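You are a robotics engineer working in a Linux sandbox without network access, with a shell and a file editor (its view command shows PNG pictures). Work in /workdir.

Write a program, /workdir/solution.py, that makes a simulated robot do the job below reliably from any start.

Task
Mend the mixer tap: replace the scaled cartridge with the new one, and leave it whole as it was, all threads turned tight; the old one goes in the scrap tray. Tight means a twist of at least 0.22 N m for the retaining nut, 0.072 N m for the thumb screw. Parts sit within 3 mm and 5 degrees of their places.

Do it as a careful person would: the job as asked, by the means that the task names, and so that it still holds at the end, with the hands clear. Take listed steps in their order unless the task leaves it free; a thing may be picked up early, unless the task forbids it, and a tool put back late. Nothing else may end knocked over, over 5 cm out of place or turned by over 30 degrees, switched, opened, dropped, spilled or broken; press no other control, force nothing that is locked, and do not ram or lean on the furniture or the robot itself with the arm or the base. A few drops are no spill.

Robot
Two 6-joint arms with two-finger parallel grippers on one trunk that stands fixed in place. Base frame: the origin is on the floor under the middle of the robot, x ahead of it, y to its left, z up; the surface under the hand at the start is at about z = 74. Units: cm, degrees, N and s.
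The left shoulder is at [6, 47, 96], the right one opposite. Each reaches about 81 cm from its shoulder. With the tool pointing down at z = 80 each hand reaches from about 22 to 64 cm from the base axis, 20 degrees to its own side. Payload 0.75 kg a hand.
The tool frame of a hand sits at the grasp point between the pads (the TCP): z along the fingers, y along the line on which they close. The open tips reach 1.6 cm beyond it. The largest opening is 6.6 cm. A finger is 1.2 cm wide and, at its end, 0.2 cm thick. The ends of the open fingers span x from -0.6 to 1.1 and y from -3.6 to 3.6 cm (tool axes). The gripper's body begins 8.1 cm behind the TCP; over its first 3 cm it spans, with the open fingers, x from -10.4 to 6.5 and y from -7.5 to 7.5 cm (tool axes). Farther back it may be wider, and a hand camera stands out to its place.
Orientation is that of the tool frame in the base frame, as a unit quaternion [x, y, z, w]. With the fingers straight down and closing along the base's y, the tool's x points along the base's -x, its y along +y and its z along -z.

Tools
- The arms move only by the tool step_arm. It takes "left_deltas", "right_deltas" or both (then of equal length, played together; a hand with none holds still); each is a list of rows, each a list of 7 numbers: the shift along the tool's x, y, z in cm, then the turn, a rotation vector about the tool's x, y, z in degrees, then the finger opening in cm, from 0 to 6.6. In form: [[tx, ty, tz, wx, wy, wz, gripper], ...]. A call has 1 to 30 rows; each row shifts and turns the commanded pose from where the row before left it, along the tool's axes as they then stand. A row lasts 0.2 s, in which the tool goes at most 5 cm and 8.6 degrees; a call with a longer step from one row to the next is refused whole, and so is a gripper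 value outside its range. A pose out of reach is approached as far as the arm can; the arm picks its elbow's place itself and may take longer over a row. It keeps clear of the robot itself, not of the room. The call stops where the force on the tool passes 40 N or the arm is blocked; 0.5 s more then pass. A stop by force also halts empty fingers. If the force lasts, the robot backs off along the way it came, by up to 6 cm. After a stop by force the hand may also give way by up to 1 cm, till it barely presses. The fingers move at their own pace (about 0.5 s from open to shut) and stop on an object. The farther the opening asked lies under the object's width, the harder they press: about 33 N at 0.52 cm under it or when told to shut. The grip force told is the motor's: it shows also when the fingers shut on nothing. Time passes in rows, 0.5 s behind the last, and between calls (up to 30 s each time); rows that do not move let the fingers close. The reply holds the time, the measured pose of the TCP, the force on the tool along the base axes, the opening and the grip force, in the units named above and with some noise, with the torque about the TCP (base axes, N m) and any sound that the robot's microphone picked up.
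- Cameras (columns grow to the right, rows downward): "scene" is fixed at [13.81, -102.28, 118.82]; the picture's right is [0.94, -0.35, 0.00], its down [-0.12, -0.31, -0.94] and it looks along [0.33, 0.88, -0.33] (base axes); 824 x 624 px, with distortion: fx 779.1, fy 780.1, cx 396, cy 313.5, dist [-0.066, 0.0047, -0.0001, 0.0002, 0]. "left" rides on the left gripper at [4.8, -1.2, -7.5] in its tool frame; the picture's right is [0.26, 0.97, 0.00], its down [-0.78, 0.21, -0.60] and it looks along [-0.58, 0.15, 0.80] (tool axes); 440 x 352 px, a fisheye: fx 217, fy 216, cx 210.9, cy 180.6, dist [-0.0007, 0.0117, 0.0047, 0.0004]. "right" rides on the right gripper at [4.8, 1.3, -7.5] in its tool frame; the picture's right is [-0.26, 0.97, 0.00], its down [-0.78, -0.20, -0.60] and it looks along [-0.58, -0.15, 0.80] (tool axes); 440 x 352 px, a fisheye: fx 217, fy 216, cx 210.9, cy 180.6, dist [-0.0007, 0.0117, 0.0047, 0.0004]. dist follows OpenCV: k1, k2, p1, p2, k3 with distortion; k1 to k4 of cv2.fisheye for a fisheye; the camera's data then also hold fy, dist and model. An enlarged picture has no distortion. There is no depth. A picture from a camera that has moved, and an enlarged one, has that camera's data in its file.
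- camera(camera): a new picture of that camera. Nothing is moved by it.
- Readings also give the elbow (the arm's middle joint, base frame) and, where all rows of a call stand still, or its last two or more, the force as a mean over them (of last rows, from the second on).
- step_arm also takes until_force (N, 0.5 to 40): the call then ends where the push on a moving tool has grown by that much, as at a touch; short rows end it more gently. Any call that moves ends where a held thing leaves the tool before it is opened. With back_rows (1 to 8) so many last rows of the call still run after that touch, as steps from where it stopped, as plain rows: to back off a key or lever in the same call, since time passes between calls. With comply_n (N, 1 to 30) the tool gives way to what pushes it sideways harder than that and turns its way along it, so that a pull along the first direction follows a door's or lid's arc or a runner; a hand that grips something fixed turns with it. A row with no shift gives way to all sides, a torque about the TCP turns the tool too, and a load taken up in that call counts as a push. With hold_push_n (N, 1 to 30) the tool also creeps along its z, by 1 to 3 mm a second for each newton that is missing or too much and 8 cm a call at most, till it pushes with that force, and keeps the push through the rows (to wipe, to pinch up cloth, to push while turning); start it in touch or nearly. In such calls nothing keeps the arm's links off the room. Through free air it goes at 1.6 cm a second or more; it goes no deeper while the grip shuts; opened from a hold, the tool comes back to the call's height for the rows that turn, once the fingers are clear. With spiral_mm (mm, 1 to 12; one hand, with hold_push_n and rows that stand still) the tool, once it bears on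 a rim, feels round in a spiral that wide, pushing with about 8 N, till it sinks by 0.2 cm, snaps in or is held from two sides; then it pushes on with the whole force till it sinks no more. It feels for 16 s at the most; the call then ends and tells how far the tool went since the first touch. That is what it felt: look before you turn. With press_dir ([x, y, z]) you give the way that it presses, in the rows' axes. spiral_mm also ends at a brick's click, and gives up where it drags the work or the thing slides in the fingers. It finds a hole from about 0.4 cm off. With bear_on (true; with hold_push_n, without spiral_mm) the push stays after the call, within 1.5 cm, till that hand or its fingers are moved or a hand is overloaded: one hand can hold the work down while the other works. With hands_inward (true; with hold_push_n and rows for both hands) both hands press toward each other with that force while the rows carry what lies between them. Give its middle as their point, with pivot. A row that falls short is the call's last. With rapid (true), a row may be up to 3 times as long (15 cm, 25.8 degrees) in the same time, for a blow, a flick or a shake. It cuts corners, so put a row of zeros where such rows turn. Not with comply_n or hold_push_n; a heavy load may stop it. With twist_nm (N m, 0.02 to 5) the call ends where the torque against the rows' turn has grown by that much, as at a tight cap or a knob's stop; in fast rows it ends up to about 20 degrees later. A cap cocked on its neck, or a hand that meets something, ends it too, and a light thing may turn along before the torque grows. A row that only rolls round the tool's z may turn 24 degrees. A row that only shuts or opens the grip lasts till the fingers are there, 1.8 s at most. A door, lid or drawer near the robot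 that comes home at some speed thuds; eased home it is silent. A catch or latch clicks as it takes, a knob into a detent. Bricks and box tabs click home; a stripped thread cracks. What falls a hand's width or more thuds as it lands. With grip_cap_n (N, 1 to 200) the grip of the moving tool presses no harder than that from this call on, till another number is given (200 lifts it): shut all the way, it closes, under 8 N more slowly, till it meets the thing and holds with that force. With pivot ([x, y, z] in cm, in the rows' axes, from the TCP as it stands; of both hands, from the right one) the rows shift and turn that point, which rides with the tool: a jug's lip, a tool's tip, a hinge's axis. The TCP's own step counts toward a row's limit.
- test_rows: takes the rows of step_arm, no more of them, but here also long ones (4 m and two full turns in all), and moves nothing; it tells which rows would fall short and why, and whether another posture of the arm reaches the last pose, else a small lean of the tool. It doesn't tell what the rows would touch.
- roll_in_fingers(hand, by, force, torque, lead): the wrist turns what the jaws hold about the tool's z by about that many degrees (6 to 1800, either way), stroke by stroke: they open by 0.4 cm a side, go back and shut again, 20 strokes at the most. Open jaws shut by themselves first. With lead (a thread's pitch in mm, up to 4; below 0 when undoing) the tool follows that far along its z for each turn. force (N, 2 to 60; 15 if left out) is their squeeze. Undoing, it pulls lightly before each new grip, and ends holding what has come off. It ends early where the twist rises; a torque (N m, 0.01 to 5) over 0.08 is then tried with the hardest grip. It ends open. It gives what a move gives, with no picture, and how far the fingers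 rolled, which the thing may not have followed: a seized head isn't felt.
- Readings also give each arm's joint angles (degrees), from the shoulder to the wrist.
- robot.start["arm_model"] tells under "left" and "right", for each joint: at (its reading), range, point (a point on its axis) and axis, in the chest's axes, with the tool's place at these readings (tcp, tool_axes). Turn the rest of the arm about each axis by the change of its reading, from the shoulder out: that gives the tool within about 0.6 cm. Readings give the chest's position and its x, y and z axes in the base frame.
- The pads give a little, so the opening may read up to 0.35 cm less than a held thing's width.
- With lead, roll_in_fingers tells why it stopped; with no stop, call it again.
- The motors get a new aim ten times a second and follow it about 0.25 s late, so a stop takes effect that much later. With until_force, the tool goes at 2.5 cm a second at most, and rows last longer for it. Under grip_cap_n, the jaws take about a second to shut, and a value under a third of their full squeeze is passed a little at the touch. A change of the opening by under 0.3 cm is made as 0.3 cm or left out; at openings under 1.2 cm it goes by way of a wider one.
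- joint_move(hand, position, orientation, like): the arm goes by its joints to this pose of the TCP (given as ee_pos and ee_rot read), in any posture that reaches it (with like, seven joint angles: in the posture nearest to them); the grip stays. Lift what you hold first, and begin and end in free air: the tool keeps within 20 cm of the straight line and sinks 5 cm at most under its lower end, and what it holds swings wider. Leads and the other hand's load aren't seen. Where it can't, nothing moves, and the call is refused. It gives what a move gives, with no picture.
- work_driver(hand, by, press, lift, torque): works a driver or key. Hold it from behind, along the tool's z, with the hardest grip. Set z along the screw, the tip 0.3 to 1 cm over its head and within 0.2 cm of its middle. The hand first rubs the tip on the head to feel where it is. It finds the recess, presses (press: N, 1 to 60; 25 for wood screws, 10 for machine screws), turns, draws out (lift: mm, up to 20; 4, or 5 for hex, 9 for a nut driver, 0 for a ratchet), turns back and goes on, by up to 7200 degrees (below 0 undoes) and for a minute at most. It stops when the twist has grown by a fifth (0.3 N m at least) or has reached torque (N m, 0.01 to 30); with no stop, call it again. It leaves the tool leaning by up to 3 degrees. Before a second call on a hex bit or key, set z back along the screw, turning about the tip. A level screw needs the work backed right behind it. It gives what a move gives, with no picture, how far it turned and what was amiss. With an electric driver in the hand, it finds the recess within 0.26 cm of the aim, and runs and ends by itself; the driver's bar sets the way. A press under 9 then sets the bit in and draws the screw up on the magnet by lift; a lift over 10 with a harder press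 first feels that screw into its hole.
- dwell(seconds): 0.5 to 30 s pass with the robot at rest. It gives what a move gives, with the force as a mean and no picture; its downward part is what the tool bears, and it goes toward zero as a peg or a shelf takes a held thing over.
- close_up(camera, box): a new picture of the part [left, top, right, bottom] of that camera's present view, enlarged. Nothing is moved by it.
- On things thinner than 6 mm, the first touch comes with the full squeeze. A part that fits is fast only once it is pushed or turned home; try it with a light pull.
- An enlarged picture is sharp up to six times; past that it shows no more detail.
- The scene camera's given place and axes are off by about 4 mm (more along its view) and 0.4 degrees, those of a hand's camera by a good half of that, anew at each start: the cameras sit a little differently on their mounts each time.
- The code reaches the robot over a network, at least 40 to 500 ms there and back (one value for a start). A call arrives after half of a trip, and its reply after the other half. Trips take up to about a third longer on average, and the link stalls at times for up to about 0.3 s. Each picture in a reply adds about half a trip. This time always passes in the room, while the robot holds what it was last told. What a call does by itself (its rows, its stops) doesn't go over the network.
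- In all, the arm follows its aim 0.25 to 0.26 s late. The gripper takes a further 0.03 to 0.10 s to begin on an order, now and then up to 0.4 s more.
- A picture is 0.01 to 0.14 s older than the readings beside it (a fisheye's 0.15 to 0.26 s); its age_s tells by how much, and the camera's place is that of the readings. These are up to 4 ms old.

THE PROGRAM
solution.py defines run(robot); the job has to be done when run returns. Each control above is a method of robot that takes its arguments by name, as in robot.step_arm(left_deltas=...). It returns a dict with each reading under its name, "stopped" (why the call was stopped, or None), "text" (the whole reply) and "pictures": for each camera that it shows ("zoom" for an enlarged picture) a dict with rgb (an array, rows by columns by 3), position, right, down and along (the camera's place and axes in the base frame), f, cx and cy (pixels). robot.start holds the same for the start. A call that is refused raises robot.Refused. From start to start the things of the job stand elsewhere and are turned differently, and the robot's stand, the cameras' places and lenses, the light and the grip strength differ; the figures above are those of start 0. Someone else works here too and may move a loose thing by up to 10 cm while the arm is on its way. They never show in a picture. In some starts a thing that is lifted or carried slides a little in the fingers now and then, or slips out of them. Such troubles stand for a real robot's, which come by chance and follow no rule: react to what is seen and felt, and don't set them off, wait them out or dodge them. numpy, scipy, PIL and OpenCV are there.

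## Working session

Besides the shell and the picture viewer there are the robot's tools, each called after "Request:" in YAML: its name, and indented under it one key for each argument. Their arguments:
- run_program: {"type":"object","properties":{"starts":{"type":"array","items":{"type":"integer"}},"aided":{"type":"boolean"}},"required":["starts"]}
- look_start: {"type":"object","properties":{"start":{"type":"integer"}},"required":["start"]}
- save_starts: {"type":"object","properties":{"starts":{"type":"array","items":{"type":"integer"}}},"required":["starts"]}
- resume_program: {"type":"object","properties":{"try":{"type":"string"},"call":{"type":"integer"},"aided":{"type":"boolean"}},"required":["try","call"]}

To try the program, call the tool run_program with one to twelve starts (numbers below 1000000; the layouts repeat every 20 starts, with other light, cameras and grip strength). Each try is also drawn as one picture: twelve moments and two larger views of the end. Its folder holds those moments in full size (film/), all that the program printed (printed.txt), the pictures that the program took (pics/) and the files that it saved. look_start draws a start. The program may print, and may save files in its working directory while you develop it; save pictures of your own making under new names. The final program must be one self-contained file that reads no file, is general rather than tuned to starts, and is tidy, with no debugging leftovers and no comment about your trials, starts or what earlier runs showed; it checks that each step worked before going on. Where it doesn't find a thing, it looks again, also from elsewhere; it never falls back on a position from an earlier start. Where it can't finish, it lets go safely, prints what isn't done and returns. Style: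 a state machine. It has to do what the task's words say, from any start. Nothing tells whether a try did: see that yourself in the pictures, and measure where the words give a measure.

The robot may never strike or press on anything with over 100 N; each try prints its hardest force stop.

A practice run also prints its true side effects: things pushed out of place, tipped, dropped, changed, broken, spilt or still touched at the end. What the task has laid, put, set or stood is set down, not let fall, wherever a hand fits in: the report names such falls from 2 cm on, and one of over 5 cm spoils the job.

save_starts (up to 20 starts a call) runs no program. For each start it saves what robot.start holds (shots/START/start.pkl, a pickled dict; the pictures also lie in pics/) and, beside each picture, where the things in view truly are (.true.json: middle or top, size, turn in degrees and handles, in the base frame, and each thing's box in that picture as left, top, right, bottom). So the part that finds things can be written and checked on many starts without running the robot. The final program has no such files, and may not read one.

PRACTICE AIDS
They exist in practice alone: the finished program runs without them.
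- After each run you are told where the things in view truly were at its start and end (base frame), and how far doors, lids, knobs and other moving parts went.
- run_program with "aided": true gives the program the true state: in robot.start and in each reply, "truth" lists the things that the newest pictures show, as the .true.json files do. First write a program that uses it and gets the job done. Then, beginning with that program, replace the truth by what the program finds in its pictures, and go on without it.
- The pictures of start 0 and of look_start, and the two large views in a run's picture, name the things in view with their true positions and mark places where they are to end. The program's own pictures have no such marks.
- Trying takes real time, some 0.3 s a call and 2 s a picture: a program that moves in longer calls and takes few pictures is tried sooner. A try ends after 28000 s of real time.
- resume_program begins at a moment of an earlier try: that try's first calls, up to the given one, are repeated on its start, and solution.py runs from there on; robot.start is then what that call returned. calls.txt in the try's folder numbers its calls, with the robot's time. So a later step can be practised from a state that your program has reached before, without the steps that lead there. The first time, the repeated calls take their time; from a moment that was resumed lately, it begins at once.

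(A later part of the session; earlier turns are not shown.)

```bash
cd /workdir/dev; cat src/70_job.py
```

```text
# ---------------------------------------------------------------- the job

class Setback(Exception):
    """A step did not work."""


class Thread(NamedTuple):
    length: float        # how far it draws the part down
    pitch: float
    grip: float          # squeeze for running it in: the fingers slip before it is harmed
    snug: float          # rise of the twist that tells that it is home
    step: float          # degrees at a time for tightening it
    tight: float         # the twist, as read, that leaves it well over the one asked for


class Part(NamedTuple):
    seat: float          # height of its foot over the table when it is fitted
    depth: float         # how far it slides on from the first touch to its seat
    hold: float          # height of the TCP over its foot
    width: float         # opening of the fingers on it
    rolls: tuple = ()    # headings of the hand against its own; any, if none is given
    thread: Thread = None
    press: float = 0     # opening of the fingertips that press it on, if it snaps on


CARTRIDGE = Part(10.4, 3.0, 6.7, 0.95, (90, 0, 180, -90))
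PARTS = {
    "old": CARTRIDGE,
    "new": CARTRIDGE,
    "nut": Part(12.5, 1.4, 1.9, 4.6, thread=Thread(0.6, 0.2, 8, 0.08, 2.5, 0.42)),
    "dome": Part(12.4, 1.7, 1.9, 5.16, press=3.1),
    "lever": Part(15.2, 1.8, 2.0, 4.0, (90,)),
    "screw": Part(17.5, 1.0, 1.85, 1.45, thread=Thread(0.35, 0.075, 16, 0.05, 4.0, 0.15)),
    "cover": Part(17.5, 0.9, 1.9, 2.3, press=0.6),
}
AS_FOUND = ["old", "nut", "dome", "lever", "screw", "cover"]
MENDED = ["new"] + AS_FOUND[1:]
HOLDER = 1.3
SEATED = np.array([0.02, 0.02, 0.03, 0.2, 0.2, 1.5])


def hand_at(point, roll):
    return shift(*point) @ turn(z=roll) @ DOWN


class Cell:
    """The two arms among the things on the table: where they may go, and how they find, take and set down a thing."""
    HIGH = 102.0
    NEAREST = 27.5    # the table reaches well nearer to the robot than this

    def __init__(self, robot):
        self.belief = Belief()
        self.sight = Sight(self.belief)
        self.right, self.left = Arm(robot, self.belief, "right"), Arm(robot, self.belief, "left")
        self.stack = list(AS_FOUND)
        self.aside = {"new"}
        self.askew = False

    def pose(self, name):
        return self.belief.pose(name)

    def held(self, arm):
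        return next((name for name in self.sight.things if self.belief.parent[name] == arm.side), None)

    def safe_height(self, arm, way):
        """How high the TCP has to be to pass over everything near the points of a way."""
        name, height = self.held(arm), TABLE_Z
        hang = 1.6 if name is None else max(1.6, self.belief.local[name][2, 3] + (name == "screw"))
        for other in self.sight.things - {name}:
            corners = apply(self.pose(other), SHAPES[other].corners)
            gaps = np.linalg.norm(corners[:, None, :2] - way, axis=-1).min(axis=1)
            height = max(height, *(corners[:, 2] + 1.5 + np.where(gaps < 11, hang, np.where(gaps < 15, -5, -99))))
        return height

    def travel(self, arm, target):
        """Goes up, across and down."""
        start = arm.pose
        height = max(start[2, 3], target[2, 3], self.safe_height(arm, np.linspace(start[:2, 3], target[:2, 3], 30)))
        poses = [start]
        for pose in (shift(z=height - start[2, 3]) @ start, shift(z=height - target[2, 3]) @ target, target):
            if norm(to_twist(invert(poses[-1]) @ pose) * [1, 1, 1, 0.2, 0.2, 0.2]) > 0.3 or pose is target:
                poses += arm.line(pose, poses[-1])
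        arm.follow(poses[1:], rest=1)
        self.check_move(arm)

    def missing(self, name, what="is not where it was"):
        """Forgets where a thing is, so that it is looked for anew, and gives the setback to raise."""
        self.sight.things.discard(name)
        if self.belief.parent[name] in self.belief.chains:
            self.belief.attach(name, None, np.zeros(6))
        return Setback(f"the {name} {what}")

    def check_move(self, arm):
        name = self.held(arm)
        if name and arm.width < PARTS[name].width - 0.45:
            raise self.missing(name, "left the fingers")
        if arm.stopped:
            raise Setback(f"the {arm.side} arm was stopped: {arm.stopped}")

    def confirm(self, arm, *names, also=()):
        if not self.sight.look(arm, *names, also=also):
            raise self.missing(names[0])

    def back_off(self, arm):
        """Gets a hand straight up out of whatever it was doing."""
        if self.held(arm) is None:
            arm.grip(min(arm.OPEN, arm.width + 1.6))
        if arm.pose[2, 3] < self.HIGH - 4:
            arm.creep(0.6, 10)
            self.withdraw(arm, 6)

    def park(self, arm):
        arm.opening = arm.OPEN if self.held(arm) is None else arm.opening
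        self.travel(arm, hand_at((30, 0.75 * arm.chain.shoulder[1], self.HIGH + 2), 0))

    def view_from(self, arm, point, height, roll):
        """Brings the camera over a point, with the TCP at that height."""
        pose = hand_at((*point[:2], height), roll) @ shift(x=0.2 * (height - point[2]) - 4)
        self.travel(arm, shift(z=max(0.0, self.safe_height(arm, pose[None, :2, 3]) - height)) @ pose)

    def hunt(self, arm, name, ground, reach, height):
        """Looks for a standing thing round the origin of `ground`, from one place after another."""
        centre = ground[:3, 3]
        for x, y, swing in ((0, 0, 0), (-8, 8, 70), (-8, -8, -70), (6, 0, 0)):
            spot = centre + (x, y, 0)
            self.view_from(arm, spot, height, arm.bearing(shift(*spot)) + swing)
            around = apply(invert(self.belief.pose(arm.eye)), spot + prism(ring(10, 8), 0, 3)) if name in PARTS else None
            if self.sight.search(arm, arm.picture(around), name, ground, reach):
                return
        raise Setback(f"the {name} was not found")

    def last_place(self, name, level):
        return shift(*self.pose(name)[:2, 3], TABLE_Z + level) @ turn(z=heading(self.pose(name)))

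    def find_tray(self, ground):
        """Finds the parts tray, the screw's holder in one of its corners, and what has been put aside in it."""
        arm, sight = self.right, self.sight
        known = self.aside & sight.things
        sight.things -= {"holder", *known}
        self.hunt(arm, "tray", ground, 22, 98)

        def trial(angle):
            sight.enter("holder", "tray", turn(z=angle) @ shift(8.5, 8.5, FLOOR), sight.STANDING * [0.2, 0.2, 1, 1, 1, 1])
            self.belief.attach("holder", None, np.zeros(6))
            return sight.fit(arm, view, "holder")
        for swing in (60, -60, 0):
            view = sight.enlarge(arm, "tray")
            if sight.best([lambda angle=angle: trial(angle) for angle in (0, 90, 180, 270)], 0.55):
                break
            self.view_from(arm, self.pose("tray")[:3, 3], 94, arm.bearing(self.pose("tray")) + swing)
        else:
            raise self.missing("tray", "shows no holder")
        for name in sorted(self.aside, key=MENDED.index):
            if name == "screw" and name in known:
                sight.enter(name, "holder", shift(z=HOLDER), SEATED * 2)
                self.belief.attach(name, None, np.zeros(6))
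            else:
                sight.search(arm, view, name, self.pose("tray") @ shift(z=FLOOR), 17)

    def find_part(self, arm, name):
        if name in self.aside:
            self.find_tray(self.last_place("tray", 0))
        if name not in self.sight.things:
            self.hunt(arm, name, self.last_place(name if name in self.belief.local else "tray", FLOOR / 2), 22, 94)
            self.belief.loosen(name, [0, 0, FLOOR / 2, 0, 0, 0])
            self.aside |= {name} - {"old"}

    # ------------------------------------------------------------ the tap

    def seat(self, name):
        self.sight.enter(name, "tap", shift(z=PARTS[name].seat), SEATED)

    def top(self):
        """What can be seen at the top of the tap."""
        shown = self.stack[-1:] + ["lever"] * (self.stack[-1:] in (["screw"], ["cover"]))
        return shown + ["neck"] * (len(self.stack) < 2)

    def find_tap(self, first_view=None):
        arm, sight = self.right, self.sight
        ground = self.last_place("tap", 0) if first_view is None else shift(40, -10, TABLE_Z)
        sight.things -= {"tap", "neck", *self.stack}
        if first_view is None or not sight.search(arm, first_view, "plate", ground, 24):
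            self.hunt(arm, "plate", ground, 24, self.HIGH)
        self.view_from(arm, self.pose("plate")[:3, 3] + (0, 0, 18), self.HIGH - 1, arm.bearing(self.pose("plate")))
        view = sight.enlarge(arm, "plate", room=4)
        sight.search(arm, view, "plate", self.pose("plate"), 6)
        sight.things.remove("plate")
        plate = self.pose("plate")

        def trial(angle):
            sight.sighted(arm, "tap", plate @ turn(z=angle), 0.4)
            sight.enter("neck", "tap", shift(z=12.4), SEATED / 4)
            for name in self.stack:
                self.seat(name)
            return sight.fit(arm, view, "tap") + (sight.fit(arm, view, "lever", 0.3) if "lever" in self.stack else 0.5)
        angles = (0, 90, 180, 270) if "lever" in self.stack else [90 * round(heading(invert(plate) @ ground) / 90)]
        if not sight.best([lambda angle=angle: trial(angle) for angle in angles], 1.2):
            raise Setback("the tap was not made out")

    def over_tap(self, height, swing):
        tap = self.pose("tap")
        return hand_at(tap[:3, 3] + (0, 0, height), self.right.bearing(tap) + swing)

    def calibrate(self):
        """Looks at the tap with the hand turned several ways, which tells the errors of the arm and its camera."""
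        arm = self.right
        for height, swing in ((25, -40), (24, -130), (23, 130), (22.5, 40)):
            self.travel(arm, self.over_tap(height, swing))
            self.confirm(arm, "tap", self.top()[0], "right", also=self.top()[1:])
            self.sight.look(arm, *self.top())

    def sight_tap(self, arm):
        self.confirm(arm, "tap", self.top()[0], also=self.top()[1:])

    # ------------------------------------------------------------ taking and setting down

    def opening_for(self, name):
        return min(Arm.OPEN, PARTS[name].width + 1.6)

    def grip_pose(self, name, roll):
        return hand_at(self.pose(name)[:3, 3] + (0, 0, PARTS[name].hold), roll)

    def choose_roll(self, arm, name, wanted):
        """The hand's heading for a grip: one that the wrist can do, with room for the fingers, near the wanted one."""
        rolls = [heading(self.pose(name)) + roll for roll in PARTS[name].rolls] or wanted + np.arange(0, 360, 30)
        beneath = [name, "holder", "tap", "neck", *self.stack] if name in self.stack else [name, "holder"]

        def cost(roll):
            pose = self.grip_pose(name, roll)
            room = self.sight.clearance(apply(pose, hand_points(self.opening_for(name))), *beneath)
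            return 1000 * (abs(arm.wrist_turn(pose)) > arm.SWING + 1) - 300 * min(room, 1.0) + abs(wrap(roll - wanted))
        return min(rolls, key=cost)

    def approach(self, arm, name, wanted):
        """Brings the open fingers round a thing, looking at it on the way."""
        roll = self.choose_roll(arm, name, wanted)
        arm.opening = self.opening_for(name)
        self.travel(arm, shift(z=3.5 + (name in self.stack)) @ self.grip_pose(name, roll))
        if name in self.stack:
            self.sight_tap(arm)
            self.sight.look(arm, name)
        elif not (self.sight.orient if PARTS[name] is CARTRIDGE else self.sight.look)(arm, name):
            raise self.missing(name)
        roll = self.choose_roll(arm, name, roll)
        miss = arm.miss(arm.feasible(self.grip_pose(name, roll), 1.6), 1.6)
        if norm(miss[:2]) > 0.4 or abs(miss[5]) > 5:
            arm.go(shift(z=3) @ self.grip_pose(name, roll), pace=1, rest=1)
            self.sight.look(arm, name)
        arm.go(shift(z=0.2) @ self.grip_pose(name, roll), pace=0.6)
        self.check_move(arm)
        arm.settle(self.grip_pose(name, roll), 1.6, 0.07)

    def close_on(self, arm, name, force=200):
        arm.grip(0, grip_cap_n=force)
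        if abs(arm.width - PARTS[name].width) > 0.35:
            width = arm.width
            arm.grip(self.opening_for(name))
            raise Setback(f"the fingers shut to {width} cm, which is not the {name}")

    def hold(self, arm, name):
        """Notes that a thing now rides between the fingers."""
        self.askew = False
        self.belief.attach(name, arm.side, np.zeros(6))
        self.belief.loosen(name, self.sight.in_fingers(name, [0.03, 0.15, 0.03, 0.4, 0.6, 2]))
        local = self.belief.local[name]
        pad = shift(z=PARTS[name].hold - 1.4)
        row = local[:3, :3][1] @ carry(pad)[:3] / 0.02
        self.belief.update(name, arm.side, np.outer(row, row), -row * (local @ pad)[1, 3] / 0.02)

    def sight_held(self, arm, name, also=()):
        self.check_move(arm)
        return self.sight.look(arm, name, also=also) or self.sight.look(arm, name)

    def pull(self, arm, name, force):
        """Takes hold of the gripped part and raises it a little, unless it is fast."""
        before = self.belief.snapshot()
        self.hold(arm, name)
        free = arm.creep(0.5, force)
        if not free:
            self.belief.restore(before)
            arm.grip(0)
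        return free

    def lift(self, arm, name, height):
        arm.go(shift(z=height) @ arm.pose, pace=0.4, rest=1)
        self.sight_held(arm, name)

    def pick_up(self, arm, name, roll):
        self.approach(arm, name, roll)
        self.close_on(arm, name)
        if not self.pull(arm, name, 15):
            raise Setback(f"the {name} is stuck")
        self.aside.discard(name)
        self.lift(arm, name, 1.8 if name == "screw" else 1.2)

    def placing(self, name, pose):
        """The tool's pose that puts the held thing at `pose`."""
        return pose @ invert(self.belief.local[name])

    def upright(self, name, point, roll):
        """The pose of the held thing, standing at a point, in which the hand has that heading."""
        return shift(*point) @ turn(z=roll - heading(self.placing(name, np.eye(4)) @ DOWN))

    def set_down(self, arm, name, pose):
        tip = self.belief.local[name][2, 3]
        self.travel(arm, self.placing(name, shift(z=2.5) @ pose))
        self.sight_held(arm, name)
        arm.go(self.placing(name, shift(z=0.7) @ pose), pace=0.5)
        arm.settle(self.placing(name, shift(z=0.5) @ pose), tip, 0.25)
        self.check_move(arm)
        if arm.creep(-1.8, 3, tip=tip):
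            raise Setback(f"the {name} did not come to stand")
        self.belief.know(name, None, pose, [np.inf, np.inf, 0.08, np.inf, np.inf, np.inf])
        self.let_go(arm, name)
        self.belief.loosen(name, [0.05, 0.05, 1, 10, 10, 0.5])
        self.belief.know(name, None, shift(z=pose[2, 3] - self.pose(name)[2, 3]) @ shift(*self.pose(name)[:3, 3])
                         @ turn(z=heading(self.pose(name))), [np.inf, np.inf, 0.02, 0.05, 0.05, np.inf])
< truncated lines 320-330 >
...(self, name, points, roll, merit):
        """Where among the points the held thing and the hand have room, and `merit` is highest."""
        def worth(point):
            pose = self.upright(name, point, roll)
            hand = apply(self.placing(name, pose), hand_points(self.opening_for(name)))
            room = self.sight.clearance(np.vstack([hand, apply(pose, SHAPES[name].corners)]))
            return 30 * min(room, 1.2) + 4 * min(room, 3.5) + merit(point)
        return self.upright(name, max(points, key=worth), roll)

    def put_in(self, arm, name, tray):
        """Stands the held part on a free spot in a tray."""
        roll = -90 if tray == "tray" else arm.bearing(self.pose(tray))
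        self.view_from(arm, self.pose(tray)[:3, 3], 92, roll)
        self.sight_held(arm, name)
        self.confirm(arm, tray)
        x, y, _ = SHAPES[tray].corners.max(axis=0) - 3.5
        points = apply(self.pose(tray), [(x * i / 6, y * j / 6, FLOOR) for i in range(-6, 7) for j in range(-6, 7)])
        self.set_down(arm, name, self.free_place(name, points, roll, lambda point: -0.1 * norm(point - self.pose("tap")[:3, 3])))

    # ------------------------------------------------------------ fitting and threads

    def mount(self, arm, name, base, seat, roll, rest):
        """Lowers the held part onto the axis of `base` until it is `rest` cm over its seat."""
        part = PARTS[name]
        beneath = self.top() if base == "tap" else [base]
        over_stem = base == "tap" and name in ("nut", "dome")
        clear = CARTRIDGE.seat + SHAPES["new"].corners[:, 2].max() - seat if over_stem else part.depth
        spin = heading(invert(self.pose(base)) @ self.upright(name, (0, 0, 0), roll))
        if part.rolls:
            spin = wrap(heading(self.belief.pose("new", base)), 90) if name == "lever" else 180 * round(spin / 180)

        def tool(height):
            return self.placing(name, self.pose(base) @ shift(z=seat + height) @ turn(z=spin))

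        def height():
            return self.belief.pose(name, base)[2, 3] - seat

        def check_held(*also):
            if not self.sight_held(arm, name, also):
                self.askew = True
                raise Setback(f"the {name} sits askew in the fingers")
        self.travel(arm, tool(clear + 2.5) @ shift(x=-3.5))
        check_held()
        self.confirm(arm, *(["tap", beneath[0]] if base == "tap" else beneath))
        self.sight.look(arm, *beneath)
        arm.go(tool(clear + 1.5), pace=1, rest=1)
        check_held()
        arm.go(tool(clear + 0.8), pace=0.5)
        if over_stem:
            arm.settle(tool(clear + 0.5), 1.6, 0.12, 4)
            arm.go(tool(part.depth + 0.8), pace=0.4, rest=1)
            check_held(*beneath)
        tip = self.belief.local[name][2, 3] + (name == "screw")
        home = rest + min(0.35, (part.depth - rest) / 2)
        for attempt, offset in enumerate([(0, 0), *ring(0.08, 4), *ring(0.16, 6)]):
            aim = shift(*offset) @ tool(0)
            arm.settle(shift(z=(height() if attempt else part.depth) + 0.3) @ aim, tip, 0.04)
            if norm(arm.miss(shift(z=height()) @ aim, tip)[:2]) > 0.3:
                break
            if arm.creep(max(rest, part.depth - 0.7) - height() - 0.1, 5, aim, tip):
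                if height() > rest + 0.9:
                    arm.go(shift(z=rest + 0.6 - height()) @ arm.pose, pace=0.3)
                arm.creep(rest - height() - 0.5, 5, tip=tip)
            self.check_move(arm)
            if height() < home:
                return
        raise Setback(f"the {name} does not go on")

    def regrip(self, arm, name, height, last_joint, force):
        """Opens, swings the last joint back, and grips the part again at that height over its seat."""
        def centred():
            return self.grip_pose(name, heading(arm.pose @ DOWN))
        self.belief.local[name] = shift(z=PARTS[name].seat + height)
        arm.grip(self.opening_for(name))
        if norm(arm.miss(centred(), 1.6)[:2]) > 0.35:
            arm.settle(centred(), 1.6, 0.15, 3)
        arm.roll(last_joint - arm.joints[5])
        self.check_move(arm)
        arm.settle(centred(), 1.6, 0.07, 3)
        self.close_on(arm, name, force)

    def unscrew(self, arm, name):
        thread, risen = PARTS[name].thread, 0.0
        while risen < 2 * thread.length:
            angle = arm.joints[5] + arm.SWING
            arm.roll(-angle)
            self.check_move(arm)
            risen += thread.pitch * angle / 360
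            if risen > thread.length:
                self.belief.local[name] = shift(z=PARTS[name].seat + thread.length)
                self.belief.loosen(name, [0.03, 0.03, 0.1, 0.5, 0.5, 0])
                if self.pull(arm, name, 6):
                    return
            self.regrip(arm, name, min(risen, thread.length), arm.SWING, 200)
        raise Setback(f"the {name} does not come off")

    def screw_in(self, arm, name):
        """Runs the gripped part down its thread, stroke by stroke, and tightens it."""
        thread, left = PARTS[name].thread, PARTS[name].thread.length
        while left > -0.6 * thread.length:
            before = arm.joints[5]
            arm.send([[0, 0, 0.12, 0, 0, 0]])
            arm.roll(arm.SWING - before, twist_nm=thread.snug)
            left -= thread.pitch * max(30, arm.joints[5] - before) / 360
            if arm.stopped and self.tighten(arm, name):
                return
            self.regrip(arm, name, max(0.0, left), -arm.SWING, thread.grip)
        raise Setback(f"the {name} does not get tight")

    def tighten(self, arm, name):
        thread, twists = PARTS[name].thread, []
        self.regrip(arm, name, 0.0, min(arm.joints[5], 70), 200)
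        for count in range(20):
            arm.send([[0, 0, 0, 0, 0, thread.step], np.zeros(6), np.zeros(6)])
            twists.append(arm.torque[2])
            if count > 1 and np.mean(twists[-3:]) > thread.tight:
                return True
            if count > 8 and np.mean(twists[-4:]) < 0.4 * thread.tight:
                break
        return False

    def press_home(self, arm, name):
        """Presses a part on from above with the fingertips, until it is heard to snap."""
        top = self.pose(name)[:3, 3] + (0, 0, SHAPES[name].corners[:, 2].max() + 1.6)
        touch = hand_at(top, heading(arm.pose @ DOWN)) @ shift(x=-0.35)
        arm.go(shift(z=1.2) @ touch, pace=0.8)
        arm.grip(PARTS[name].press)
        arm.settle(shift(z=0.7) @ touch, 1.6, 0.08)
        if arm.creep(-1.6, 4, touch, 1.6):
            raise Setback(f"the fingertips do not meet the {name}")
        for force in (12, 20, 26, 31):
            arm.press(force)
            if arm.heard.rfind("snap") > arm.heard.rfind("pop"):
                return
        raise Setback(f"the {name} does not snap on")

    def inspect(self, arm, name):
        """Checks, from other sides too if need be, that the last part sits in its place."""
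        for swing in (50, -50, None):
            if self.sight.look(arm, name, also=["new"] * (name in ("nut", "dome"))):
                return
            if swing:
                self.travel(arm, self.over_tap(PARTS[name].seat + PARTS[name].hold + 4.5, swing))
                self.sight.look(arm, "tap")
        self.stack.pop()
        raise self.missing(name, "is not in its place")


class Job:
    """The state machine: each state does one step, checks it, and names the next."""
    PATIENCE = 12

    def __init__(self, robot):
        self.cell = Cell(robot)
        self.calibrated = self.scrapped = self.loose = False
        self.setbacks = 0

    def run(self):
        state = self.survey
        while state:
            state = self.attempt(state)

    def attempt(self, state):
        try:
            return state()
        except Setback as setback:
            print(f"{state.__name__}: {setback}")
            self.setbacks += 1
            return self.recover if self.setbacks <= self.PATIENCE else self.give_up

    def recover(self):
        cell = self.cell
        for arm in (cell.right, cell.left):
            cell.back_off(arm)
        return self.resume

    def resume(self):
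        """Finds what has gone missing, and goes on from where things stand."""
        cell, things = self.cell, self.cell.sight.things
        if "tap" not in things:
            cell.park(cell.left)
            cell.find_tap()
        if not self.calibrated:
            return self.calibrate
        if not {"tray", "holder", "scrap"} <= cell.sight.things:
            return self.survey_trays
        if self.lost():
            return self.retrieve
        in_hand = cell.held(cell.right)
        if "old" in cell.stack:
            return self.put_aside if in_hand else self.take_off
        if not self.scrapped:
            return self.hand_over if in_hand else self.scrap if cell.held(cell.left) else self.take_over
        if in_hand:
            return self.put_aside if cell.askew else self.fit
        return self.fasten if self.loose else self.finish if cell.stack == MENDED else self.fetch

    def lost(self):
        return [name for name in PARTS if name not in self.cell.sight.things and not (name == "old" and self.scrapped)]

    def retrieve(self):
        cell, name = self.cell, self.lost()[0]
        arm, other = (cell.left, cell.right) if name == "old" and cell.pose(name)[1, 3] > -8 else (cell.right, cell.left)
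        cell.park(other)
        cell.find_part(arm, name)
        return self.resume

    def survey(self):
        cell, arm = self.cell, self.cell.right
        cell.belief.put("tray", None, shift(40, -42, TABLE_Z) @ turn(z=-90), np.ones(6))
        cell.belief.put("scrap", None, shift(38, 20, TABLE_Z), np.ones(6))
        cell.belief.put("tap", None, shift(40, -10, TABLE_Z), np.ones(6))
        cell.sight.search(arm, arm.lens, "tray", cell.pose("tray"), 22)
        cell.park(cell.left)
        cell.find_tap(arm.lens)
        return self.calibrate

    def calibrate(self):
        self.cell.calibrate()
        self.calibrated = True
        return self.survey_trays

    def survey_trays(self):
        cell = self.cell
        if "scrap" not in cell.sight.things:
            cell.hunt(cell.left, "scrap", cell.last_place("scrap", 0), 22, cell.HIGH)
            cell.park(cell.left)
        if not {"tray", "holder"} <= cell.sight.things:
            cell.find_tray(cell.last_place("tray", 0))
        return self.resume

    def take_off(self):
        cell, arm = self.cell, self.cell.right
        name, part = cell.stack[-1], PARTS[cell.stack[-1]]
        cell.approach(arm, name, arm.bearing(cell.pose("tap")) - arm.SWING + 8 if part.thread else heading(cell.pose("tap")) + 90)
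        cell.close_on(arm, name)
        if part.thread:
            cell.unscrew(arm, name)
        elif not cell.pull(arm, name, 15):
            raise Setback(f"the {name} does not come off")
        cell.stack.pop()
        cell.lift(arm, name, part.depth + 0.7)
        return self.hand_over if name == "old" else self.put_aside

    def put_aside(self):
        cell, arm = self.cell, self.cell.right
        name = cell.held(arm)
        if name == "screw":
            cell.mount(arm, name, "holder", HOLDER, -90, 0.0)
            cell.let_go(arm, name)
            cell.aside.add(name)
            cell.withdraw(arm, 3)
            cell.confirm(arm, name)
        else:
            cell.put_in(arm, name, "tray")
            cell.aside.add(name)
        return self.resume

    def hand_over(self):
        """The right arm cannot reach the scrap tray: it stands the old cartridge where the left one can take it."""
        cell = self.cell
        arm, roll = cell.right, cell.left.bearing(shift(35, 0))
        points = [np.array([x, y, TABLE_Z]) for x in np.arange(cell.NEAREST, 52) for y in range(-12, 12)
                  if arm.lack(hand_at((x, y, 84), 0)) < -1]

        def merit(point):
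            return 0.3 * min(point[0], 33) - 3 * max(-1, cell.left.lack(hand_at(point + (0, 0, 10), 0)))
        cell.set_down(arm, "old", cell.free_place("old", points, roll, merit))
        return self.take_over

    def take_over(self):
        cell, arm = self.cell, self.cell.left
        cell.park(cell.right)
        place = cell.pose("old")
        cell.view_from(arm, place[:3, 3] + (0, 0, 6), 90, arm.bearing(place))
        cell.sight.look(arm, "tap", "left")
        cell.pick_up(arm, "old", arm.bearing(place))
        return self.scrap

    def scrap(self):
        cell, arm = self.cell, self.cell.left
        cell.put_in(arm, "old", "scrap")
        self.scrapped = True
        cell.park(arm)
        return self.fetch

    def fetch(self):
        cell, arm = self.cell, self.cell.right
        name = MENDED[len(cell.stack)]
        cell.pick_up(arm, name, heading(cell.pose(name)) + 90 if PARTS[name].rolls else -90)
        return self.fit

    def fit(self):
        cell, arm = self.cell, self.cell.right
        name, tap = cell.held(arm), cell.pose("tap")
        part = PARTS[name]
        roll = arm.bearing(tap) if part.thread else heading(tap) + 90
        arm.heard = ""
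        cell.mount(arm, name, "tap", part.seat, roll, part.thread.length if part.thread else 0.15 * bool(part.press))
        cell.belief.attach(name, "tap", np.zeros(6))
        cell.stack.append(name)
        self.loose = True
        return self.fasten

    def fasten(self):
        cell, arm = self.cell, self.cell.right
        name = cell.stack[-1]
        part = PARTS[name]
        cell.seat(name)
        if arm.opening > 0:
            cell.approach(arm, name, arm.bearing(cell.pose("tap")))
            cell.close_on(arm, name, part.thread.grip if part.thread else 8)
        if part.thread:
            cell.screw_in(arm, name)
        arm.grip(cell.opening_for(name))
        if part.press:
            cell.press_home(arm, name)
        self.loose = False
        cell.withdraw(arm, 1.5 if part.press else 3.5)
        arm.grip(cell.opening_for(name))
        cell.inspect(arm, name)
        return self.resume

    def finish(self):
        for arm in (self.cell.right, self.cell.left):
            self.cell.park(arm)

    def give_up(self):
        """Sets down what the hands hold, gets them clear, and tells what is left to do."""
        cell = self.cell
        for arm, place in ((cell.right, "tray"), (cell.left, "scrap")):
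            with contextlib.suppress(Setback):
                cell.back_off(arm)
                if cell.held(arm):
                    cell.put_in(arm, cell.held(arm), place)
            with contextlib.suppress(Setback):
                cell.park(arm)
        done = [name for name in cell.stack[:len(cell.stack) - self.loose] if "old" not in cell.stack]
        print("Not done:", *["the old cartridge is not in the scrap tray;"] * (not self.scrapped),
              "not fitted:", ", ".join(name for name in MENDED if name not in done))


def run(robot):
    Job(robot).run()
```

```bash
cd /workdir/dev; sed -n 315,335p src/70_job.py; cat src/30_shapes.py src/40_vision.py
```

```text
        self.belief.know(name, None, pose, [np.inf, np.inf, 0.08, np.inf, np.inf, np.inf])
        self.let_go(arm, name)
        self.belief.loosen(name, [0.05, 0.05, 1, 10, 10, 0.5])
        self.belief.know(name, None, shift(z=pose[2, 3] - self.pose(name)[2, 3]) @ shift(*self.pose(name)[:3, 3])
                         @ turn(z=heading(self.pose(name))), [np.inf, np.inf, 0.02, 0.05, 0.05, np.inf])
        self.withdraw(arm, 3.5)
        self.confirm(arm, name)

    def let_go(self, arm, name):
        self.belief.attach(name, None, np.full(6, 0.05))
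        arm.grip(self.opening_for(name))

    def withdraw(self, arm, height):
        arm.go(shift(z=height) @ arm.pose, pace=0.8, rest=1)

    def free_place(self, name, points, roll, merit):
        """Where among the points the held thing and the hand have room, and `merit` is highest."""
        def worth(point):
            pose = self.upright(name, point, roll)
            hand = apply(self.placing(name, pose), hand_points(self.opening_for(name)))
            room = self.sight.clearance(np.vstack([hand, apply(pose, SHAPES[name].corners)]))

# ---------------------------------------------------------------- shapes

ANY = (0.0, 0.0, 0.0)
COOL = (-1.0, 0.0, 1.0)
RED = (1.0, -1.0, 0.0)
BRASS = (0.5, 0.5, -1.0)
BROWN = (1.5, -2.3, 0.5)
DARK = (-0.33, -0.33, -0.33)


def prism(outline, bottom, top):
    return [(x, y, z) for x, y in outline for z in (bottom, top)]


def oblong(half_x, half_y, y=0.0):
    return [(-half_x, y - half_y), (half_x, y - half_y), (half_x, y + half_y), (-half_x, y + half_y)]


def ring(radius, count=24):
    angles = np.arange(count) * 2 * np.pi / count
    return radius * np.c_[np.cos(angles), np.sin(angles)]


class Shape:
    """The edges that a thing shows and the convex solids that it hides others with, in its own frame.

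    An edge point is a row of place, direction, outward side and tint: the mix of log colours in which the
    inside is stronger than the outside, or ANY for an edge of unknown look. The thing looks the same after a
    turn by `period` degrees (0: after any turn), and is told from what it stands on by its marked edges.
    A `rough` shape is so many times less exact than the others.
    """

    def __init__(self, period=0, rough=1.0):
        self.period, self.rough = period, rough
        self.rows, self.marks, self.walls, self.solids, self.corners = [], [], [], [], np.zeros((0, 3))

    def solid(self, points):
        self.solids.append(np.unique(ConvexHull(points).equations.round(6), axis=0))
        self.corners = np.vstack([self.corners, points])
        return self

    def mark(self, tint, last=1):
        """Marks the edges that were added last."""
        self.marks += [np.c_[rows[:, :9], np.tile(tint, (len(rows), 1))] for rows in self.rows[-last:]]
        return self

    def line(self, a, b, outward, tint=ANY, step=0.2):
        self.rows.append(self.segment(a, b, outward, tint, step))
        return self

    @staticmethod
    def segment(a, b, outward, tint, step):
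        a, b = np.array(a, float), np.array(b, float)
        count = max(2, int(norm(b - a) / step))
        along = (np.arange(count)[:, None] + 1) / (count + 1)
        return np.c_[a + (b - a) * along, np.tile(np.r_[(b - a) / norm(b - a), outward, tint], (count, 1))]

    def loop(self, outline, z, tint=ANY, step=0.2, corner=0.0):
        for a, b in zip(np.array(outline), np.roll(outline, -1, axis=0)):
            x, y = along = (b - a) / norm(b - a)
            self.line((*(a + corner * along), z), (*(b - corner * along), z), (y, -x, 0), tint, step)
        return self

    def circle(self, radius, z, tint=ANY, centre=(0, 0)):
        unit = ring(1.0, int(np.clip(radius * 30, 16, 60)))
        zero = np.zeros(len(unit))
        self.rows.append(np.c_[centre + radius * unit, zero + z, -unit[:, 1], unit[:, 0], zero, unit, zero,
                               np.tile(tint, (len(unit), 1))])
        return self

    def round(self, bottom, top, radius, top_radius=None, tint=None):
        """A cylinder or cone about the z axis; with a tint, its outline counts as an edge."""
        top_radius = top_radius or radius
        if tint is not None:
            self.walls.append((bottom, top, radius, top_radius, tint))
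        return self.solid([(*p, bottom) for p in ring(radius)] + [(*p, top) for p in ring(top_radius)])

    def edges(self, eye):
        rows = list(self.rows)
        for bottom, top, radius, top_radius, tint in self.walls:
            reach = radius + (top_radius - radius) * (eye[2] - bottom) / (top - bottom)
            if abs(reach) < norm(eye[:2]):
                for side in (-1, 1):
                    angle = np.arctan2(eye[1], eye[0]) + side * np.arccos(reach / norm(eye[:2]))
                    out = np.array([np.cos(angle), np.sin(angle)])
                    rows.append(self.segment((*out * radius, bottom), (*out * top_radius, top), (*out, 0), tint, 0.15))
        return np.vstack(rows)

    def distance(self, points):
        return min((points @ planes[:, :3].T + planes[:, 3]).max(axis=1).min() for planes in self.solids)

    def hides(self, points, eye, margin):
        hidden = np.zeros(len(points), bool)
        for planes in self.solids:
            height = points @ planes[:, :3].T + planes[:, 3] - margin
            rate = (eye - points) @ planes[:, :3].T + 1e-12
            crossing = -height / rate
            enter = np.where(rate < 0, crossing, 0).max(axis=1)
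            hidden |= np.maximum(enter, 0) < np.minimum(np.where(rate > 0, crossing, 1).min(axis=1), 1)
        return hidden


def finger_shape(width):
    shape = Shape()
    for side in (-1, 1):
        def at(x, y, z):
            return x, side * (width / 2 + y), z
        shape.solid([at(x, y, z) for z, xs, ys in ((1.6, (-0.15, 0.87), (0, 0.25)), (-1.5, (-1.25, 1.45), (0.25, 1.55)),
                                                   (-6, (-2.8, 2.3), (0.6, 3.5))) for x in xs for y in ys])
        shape.line(at(0.863, 0.274, 1.4), at(1.447, 1.545, -1.5), (1, side, 0), DARK)
        if width > 3.7:
            shape.line(at(0.05, 0, 1.6), at(0.7, 0, 1.6), (0, -side, 0.3), DARK, 0.1)
            shape.line(at(-0.268, 0.025, 1.3), at(-1.238, 0.293, -1.5), (-0.3, -side, 0), DARK)
    return shape


def hand_points(width):
    """Points on the fingers, the camera and the gripper's body."""
    fingers = finger_shape(width).corners
    between = (fingers.reshape(2, 3, 4, 3)[:, 1:] + fingers.reshape(2, 3, 4, 3)[:, :-1]).reshape(-1, 3) / 2
    body = [(x, y, -8.1) for x in np.linspace(-10.4, 6.5, 7) for y in np.linspace(-7.5, 7.5, 6)]
    return np.vstack([fingers, between, body, prism([(x, y) for x in (3.5, 7) for y in (-3, 0, 3)], -8, -5.8)])


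def tray_shape(half_x, half_y, height, period, tint, mark):
    shape = Shape(period, 10).loop(oblong(half_x, half_y), height - 0.2, tint, 0.5, 1.8).mark(mark, 4)
    for side in (-1, 1):
        shape.solid(prism([(side * x, y) for x in (half_x - 0.4, half_x - 0.1) for y in (-half_y, half_y)], 0, height - 0.2))
        shape.solid(prism([(x, side * y) for y in (half_y - 0.4, half_y - 0.1) for x in (-half_x, half_x)], 0, height - 0.2))
    return shape


def tap_shape(rough):
    shape = Shape(180, rough).loop(oblong(8.0, 7.5), 0.37, COOL, 0.3).mark(COOL, 4).solid(prism(oblong(7.9, 7.4), 0, 0.3))
    shape.solid(prism(oblong(4.7, 3.7), 0.4, 4.2)).round(4, 12.3, 2.52)
    return shape.solid(prism(oblong(1.7, 5.8, -5.8), 6, 10.5)) if rough == 1 else shape


def lever_shape():
    shape = Shape(360).round(0, 2.2, 2.05, 1.97).solid([(x, y, z + rise) for x in (-1.1, 1.1) for z in (1.4, 1.95)
                                                        for y, rise in ((-1.5, 0), (-8.7, 0.75))])
    shape.circle(1.96, 2.2).line((1.15, -2.4, 2), (1.04, -6.5, 2.4), (1, 0, 0)).line((-1.15, -2.4, 2), (-1.04, -6.5, 2.4), (-1, 0, 0))
    return shape.mark(COOL, 3).circle(0.28, 2.27).circle(0.225, 2.15, COOL, (0.5, -3.07)).circle(0.225, 2.15, RED, (-0.5, -3.07))


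def cartridge_shape(tint, mark):
    shape = Shape(180).round(0, 3.35, 1.74, tint=tint).circle(1.74, 3.35).mark(mark).circle(1.74, 0.05, tint)
    shape.round(3.35, 4.72, 1.195, tint=ANY).circle(1.195, 3.5).circle(1.195, 4.72).loop(oblong(0.27, 0.27), 6.55, DARK, 0.1).mark(DARK, 4)
    shape.solid(prism(oblong(0.5, 0.5), 4.7, 6.55)).loop(oblong(0.5, 0.5), 6.6, ANY, 0.1).loop(oblong(0.5, 0.5), 4.72, ANY, 0.1)
    for side in (-1, 1):
        shape.solid(prism([(side * x, y) for x in (1.65, 2.0) for y in (-0.38, 0.38)], 2.7, 3.45))
        shape.line((side * 2.0, -0.38, 3.45), (side * 2.0, 0.38, 3.45), (side, 0, 0), ANY, 0.05)
        shape.line((side * 1.65, -0.38, 3.45), (side * 1.65, 0.38, 3.45), (-side, 0, 0), ANY, 0.08)
        for y in (-0.38, 0.38):
            shape.line((side * 1.7, y, 3.45), (side * 2.0, y, 3.45), (0, np.sign(y), 0), ANY, 0.05)
    return shape


TABLE_Z = 74.0
FLOOR = 0.4

SHAPES = {
    "plate": tap_shape(10),
    "tap": tap_shape(1),
    "neck": Shape().round(0, 0.9, 2.0).circle(2.63, 0).circle(2.025, 0.9, BRASS),
    "tray": tray_shape(12.6, 12.6, 1.6, 90, ANY, BROWN),
    "holder": Shape().round(0, 1.3, 1.2, tint=COOL).circle(1.2, 1.3, COOL).circle(1.2, 0, COOL).circle(0.24, 1.2, DARK),
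    "scrap": tray_shape(7.5, 6, 3, 180, RED, RED),
    "cover": Shape().round(0, 1.28, 1.195, 1.165, ANY).circle(1.165, 1.28).mark(COOL).circle(1.195, 0),
    "screw": Shape().round(0, 0.77, 0.79, tint=BRASS).circle(0.79, 0.77).mark(BRASS).circle(0.69, 0.9),
    "lever": lever_shape(),
    "dome": Shape().round(0, 1.65, 2.64).round(1.65, 2.52, 2.64, 2.13).circle(2.64, 1.65).circle(2.13, 2.52).mark(COOL).circle(1.32, 2.7),
    "nut": Shape().round(0, 1.6, 2.33).circle(2.33, 1.6).mark(BRASS).circle(1.27, 1.6).mark(DARK),
    "old": cartridge_shape(ANY, DARK),
    "new": cartridge_shape(COOL, COOL),
}

# ---------------------------------------------------------------- pictures

class View:
    """One picture, and the lens that it was taken through."""

    def __init__(self, picture):
        self.rgb = picture["rgb"]
        self.light = self.rgb.astype(np.float32) + 12
        self.size = np.array(self.rgb.shape[1::-1])
        self.focus = np.array([picture["f"], picture.get("fy", picture["f"])])
        self.centre = np.array([picture["cx"], picture["cy"]])
        self.fisheye = picture.get("model") == "fisheye"
        self.dist = np.array(picture.get("dist", np.zeros(5)), float)
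        axes = np.array([picture["right"], picture["down"], picture["along"]]).T
        self.pose = frame(Rotation.from_matrix(axes).as_matrix(), picture["position"])

    def project(self, points):
        k = self.dist
        if self.fisheye:
            radius = np.linalg.norm(points[..., :2], axis=-1, keepdims=True) + 1e-9
            angle = np.arctan2(radius, points[..., 2:])
            flat = points[..., :2] / radius * angle * np.polyval([*k[::-1], 1], np.minimum(angle, 1.4) ** 2)
        else:
            flat = points[..., :2] / np.maximum(points[..., 2:], 1e-2)
            flat = flat * np.polyval([k[1], k[0], 1], np.minimum(np.sum(flat ** 2, axis=-1, keepdims=True), 1))
        return flat * self.focus + self.centre

    def inside(self, pixels, border=3):
        return np.all((pixels > border) & (pixels < self.size - 1 - border), axis=-1)

    def sample(self, pixels, image):
        return cv2.remap(image, pixels.astype(np.float32), None, cv2.INTER_LINEAR, borderMode=cv2.BORDER_REPLICATE)

    def slopes(self, blur):
        """The picture, blurred by about so many pixels, and its slopes to the right and downward."""
        smooth = cv2.GaussianBlur(self.light, (0, 0), blur)
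        return smooth, *(cv2.Sobel(smooth, -1, x, 1 - x, ksize=1, scale=blur / 2) for x in (1, 0))

    def edginess(self, pixels, normal, tint, blur, close=False):
        """How much each of a row of pixels per edge point looks like that edge.

        Slopes count against the brightness at each pixel, or for a `close` row against its mean, which is exacter.
        """
        level, by_x, by_y = (self.sample(pixels, image) for image in self.slopes(blur))
        level = level.mean(axis=1, keepdims=True) if close else level
        nx, ny = normal.T[:, :, None, None].astype(np.float32)
        across, along = (by_x * nx + by_y * ny) / level, (by_y * nx - by_x * ny) / level
        tinted = -np.einsum("npc,nc->np", across, tint) - np.abs(np.einsum("npc,nc->np", along, tint))
        plain = np.subtract(*(np.sqrt(np.einsum("npc,npc->np", slope, slope)) for slope in (across, along))) / 1.7
        return np.where(tint.any(axis=1)[:, None], tinted, plain)

    def candidates(self, shape, ground, reach, headings, blockers):
        """The likeliest poses of a shape within `reach` of the origin of the frame `ground`, standing on its xy plane."""
        marks = np.vstack(shape.marks)
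        marks = marks[::max(1, len(marks) // 40)]
        size = np.linalg.norm(marks[:, :2], axis=1).max()
        step = float(np.clip(size / 10, 0.15, 0.8))
        shades = np.log(self.slopes(1.0)[0])
        for other, pose in blockers:
            shades[self.covered(other, pose)] = np.nan
        shades[[0, -1]] = shades[:, [0, -1]] = np.nan
        rim = int(size / step) + 3
        ticks = step * np.arange(-int(reach / step) - rim, int(reach / step) + rim + 1)
        grid = np.stack(np.meshgrid(ticks, ticks, 0.0, indexing="ij"), axis=-1)[:, :, 0]
        keys = [(round(mark[2] * 2) / 2, *mark[9:]) for mark in marks]
        plans = {key: self.sample(self.project(apply(ground @ shift(z=key[0]), grid)), shades) @ np.float32(key[1:]) / 0.2
                 for key in set(keys)}
        spots = grid[rim:-rim, rim:-rim, :2]
        scores = np.zeros((len(headings), *spots.shape[:2]), np.float32)
        for score, angle in zip(scores, headings):
            sides = (apply(turn(z=angle), marks[:, :3] + side * step * marks[:, 6:9]) for side in (-1, 1))
            for key, *cells in zip(keys, *(np.round(side[:, :2] / step).astype(int) + rim for side in sides)):
                inner, outer = (plans[key][i:i + len(spots), j:j + len(spots)] for i, j in cells)
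                score += cv2.patchNaNs(np.tanh(inner - outer), 0) / len(marks)
        scores[:, np.linalg.norm(spots, axis=-1) > reach] = 0
        poses = []
        for _ in range(8):
            angle, *spot = best = np.unravel_index(scores.argmax(), scores.shape)
            if scores[best] > 0.2:
                poses.append(shift(*spots[tuple(spot)]) @ turn(z=headings[angle]))
            scores[:, np.linalg.norm(spots - spots[tuple(spot)], axis=-1) < 6 * step] = 0
        return poses

    def covered(self, shape, pose):
        """Which pixels a shape covers."""
        small = np.stack(np.meshgrid(*(np.arange(0, size, 4.0) for size in self.size)), axis=-1)
        flat = ((small - self.centre) / self.focus).reshape(-1, 2)
        angle = np.linalg.norm(flat, axis=1, keepdims=True) + 1e-9
        rays = np.c_[flat / angle * np.sin(angle), np.cos(angle)] if self.fisheye else np.c_[flat, np.ones(len(flat))]
        mask = shape.hides(apply(invert(pose), 100 * rays), invert(pose)[:3, 3], 0.2).reshape(small.shape[:2])
        return cv2.resize(mask.astype(np.uint8), tuple(self.size), interpolation=cv2.INTER_NEAREST) > 0

    def box_for(self, points):
        """The part of this fisheye's view whose enlargement just holds the points."""
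        flat = np.clip(points[:, :2] / np.maximum(points[:, 2:], 1e-2), -1.1, 1.1)
        middle, half = (flat.max(axis=0) + flat.min(axis=0)) / 2, np.ptp(flat, axis=0).max() / 2
        want = np.r_[middle - half, middle + half]
        aim = want.copy()
        for _ in range(12):
            sides = self.project(np.array([[aim[0], middle[1], 1], [middle[0], aim[1], 1],
                                           [aim[2], middle[1], 1], [middle[0], aim[3], 1]]))
            box = np.clip(sides[range(4), [0, 1, 0, 1]], 0, np.tile(self.size, 2))
            corners = (box[[[0, 1], [2, 1], [2, 3], [0, 3]]] - self.centre) / self.focus
            got = cv2.fisheye.undistortPoints(corners[:, None], np.eye(3), self.dist)[:, 0]
            aim = np.clip(aim + 0.6 * (want - np.r_[got.min(axis=0), got.max(axis=0)]), -1.2, 1.2)
        return [int(value) for value in np.round(box)]


class Fit:
    """Lays a shape's edges onto those in a picture, starting from a pose in the camera's frame and its covariance."""
    CONTRAST = 0.03
    BIAS = np.array([0.015, 0.015, 0.03, 0.3, 0.3, 0.1])

    def __init__(self, view, shape, pose, covariance, blockers):
        self.view, self.shape, self.pose, self.blockers = view, shape, pose, blockers
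        ray = np.r_[0.004 * invert(pose)[:3, 3], 0, 0, 0]
        self.bias = (np.diag(self.BIAS ** 2) + np.outer(ray, ray)) * shape.rough ** 2
        self.prior = covariance + self.bias
        self.twist = np.zeros(6)
        self.share, self.count, self.surprise = 0.0, 0, 0.0
        if self.search():
            for reach in (4.0, 2.5, 2.0):
                self.refine(reach)

    def trace(self):
        """The visible edge points at the present twist: pixel, outward normal, tint and motion per twist."""
        pose = self.pose @ from_twist(self.twist)
        eye = invert(pose)[:3, 3]
        rows = self.shape.edges(eye)
        seen = apply(pose, rows[:, :3])
        shown = ~self.shape.hides(rows[:, :3], eye, -0.03) & (seen[:, 2] > 1) & self.view.inside(self.view.project(seen))
        for shape, other in self.blockers:
            shown &= ~shape.hides(apply(invert(other), seen), invert(other)[:3, 3], 0.06)
        rows = rows[shown]

        def pixels(points, twist=np.zeros(6)):
            return self.view.project(apply(pose @ from_twist(twist), points))
        at = pixels(rows[:, :3])
        along = pixels(rows[:, :3] + 0.01 * rows[:, 3:6]) - at
        normal = along[:, ::-1] * [1, -1] / (np.linalg.norm(along, axis=1, keepdims=True) + 1e-12)
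        normal *= np.sign(np.sum(normal * (pixels(rows[:, :3] + 0.01 * rows[:, 6:9]) - at), axis=1, keepdims=True))
        motion = np.stack([(pixels(rows[:, :3], 0.01 * unit) - at) / 0.01 for unit in np.eye(6)], axis=-1)
        return at, normal, rows[:, 9:], motion

    def search(self):
        """Narrows a cloud of twists down on the best-looking ones, from blurred edges to sharp ones."""
        random = np.random.default_rng(0)
        cloud, stiffness = 2.0 * self.prior, np.linalg.inv(self.prior)
        for _ in range(8):
            at, normal, tint, motion = (part[::1 + len(part) // 120] for part in self.trace())
            if len(at) < 12:
                return False
            across = np.einsum("ni,nij->nj", normal, motion)
            scatter = np.sqrt(np.mean(np.sum(across @ cloud * across, axis=1)))
            if scatter < 1.0:
                break
            steps = random.multivariate_normal(np.zeros(6), cloud, 800)
            look = self.view.edginess(at[:, None] + steps @ motion.transpose(0, 2, 1), normal, tint, max(1.0, scatter / 4))
            twists = self.twist + steps
            score = 100 * np.tanh(look / (2 * self.CONTRAST)).mean(axis=0) - np.sum(twists @ stiffness * twists, axis=1) / 2
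            best = twists[np.argsort(score)[-30:]]
            self.twist, cloud = best.mean(axis=0), 1.5 * np.cov(best.T) + 0.05 * cloud
        return True

    def refine(self, reach):
        at, normal, tint, motion = self.trace()
        if len(at) < 12:
            self.share, self.count = 0.0, 0
            return
        steps = np.arange(-reach - 0.5, reach + 0.6, 0.5)
        look = self.view.edginess(at[:, None] + normal[:, None] * steps[:, None], normal, tint, 1.0, close=True)
        before, here, after = look[:, :-2], look[:, 1:-1], look[:, 2:]
        peaks = np.where((here >= before) & (here >= after), here * (1 - 0.6 * (steps[1:-1] / reach) ** 2), -1)
        pick = np.arange(len(at)), peaks.argmax(axis=1)
        found = (peaks[pick] > 0) & (here[pick] > self.CONTRAST / 2)
        bend = np.minimum(before[pick] - 2 * here[pick] + after[pick], -1e-9)
        across = np.einsum("ni,nij->nj", normal, motion)
        offset = steps[1:-1][pick[1]] + 0.25 * np.clip((before[pick] - after[pick]) / bend, -2, 2) + across @ self.twist
        for _ in range(4):
            miss = offset - across @ self.twist
            weight = found * np.tanh(here[pick] / self.CONTRAST) / (1 + (miss / (reach / 3)) ** 2) * min(1.0, 100 / len(at))
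            information, pull = across.T * weight @ across, across.T @ (weight * offset)
            self.twist = np.linalg.solve(information + np.linalg.inv(self.prior), pull)
        soften = np.linalg.inv(np.eye(6) + information @ self.bias)
        self.information, self.pull = soften @ information, soften @ pull
        self.good = found & (np.abs(miss) < max(1.2, 0.025 * self.view.focus[0] / self.pose[2, 3]))
        self.share, self.count = self.good.mean(), len(at)
        self.surprise = np.sqrt(self.twist @ np.linalg.solve(self.prior, self.twist))

    def evidence(self, covariance):
        """The log likelihood of this fit, if the pose that it started from was as unsure as `covariance`."""
        mixed = np.eye(6) + self.information @ covariance
        return (self.pull @ covariance @ np.linalg.solve(mixed, self.pull) - np.linalg.slogdet(mixed)[1]) / 2
```

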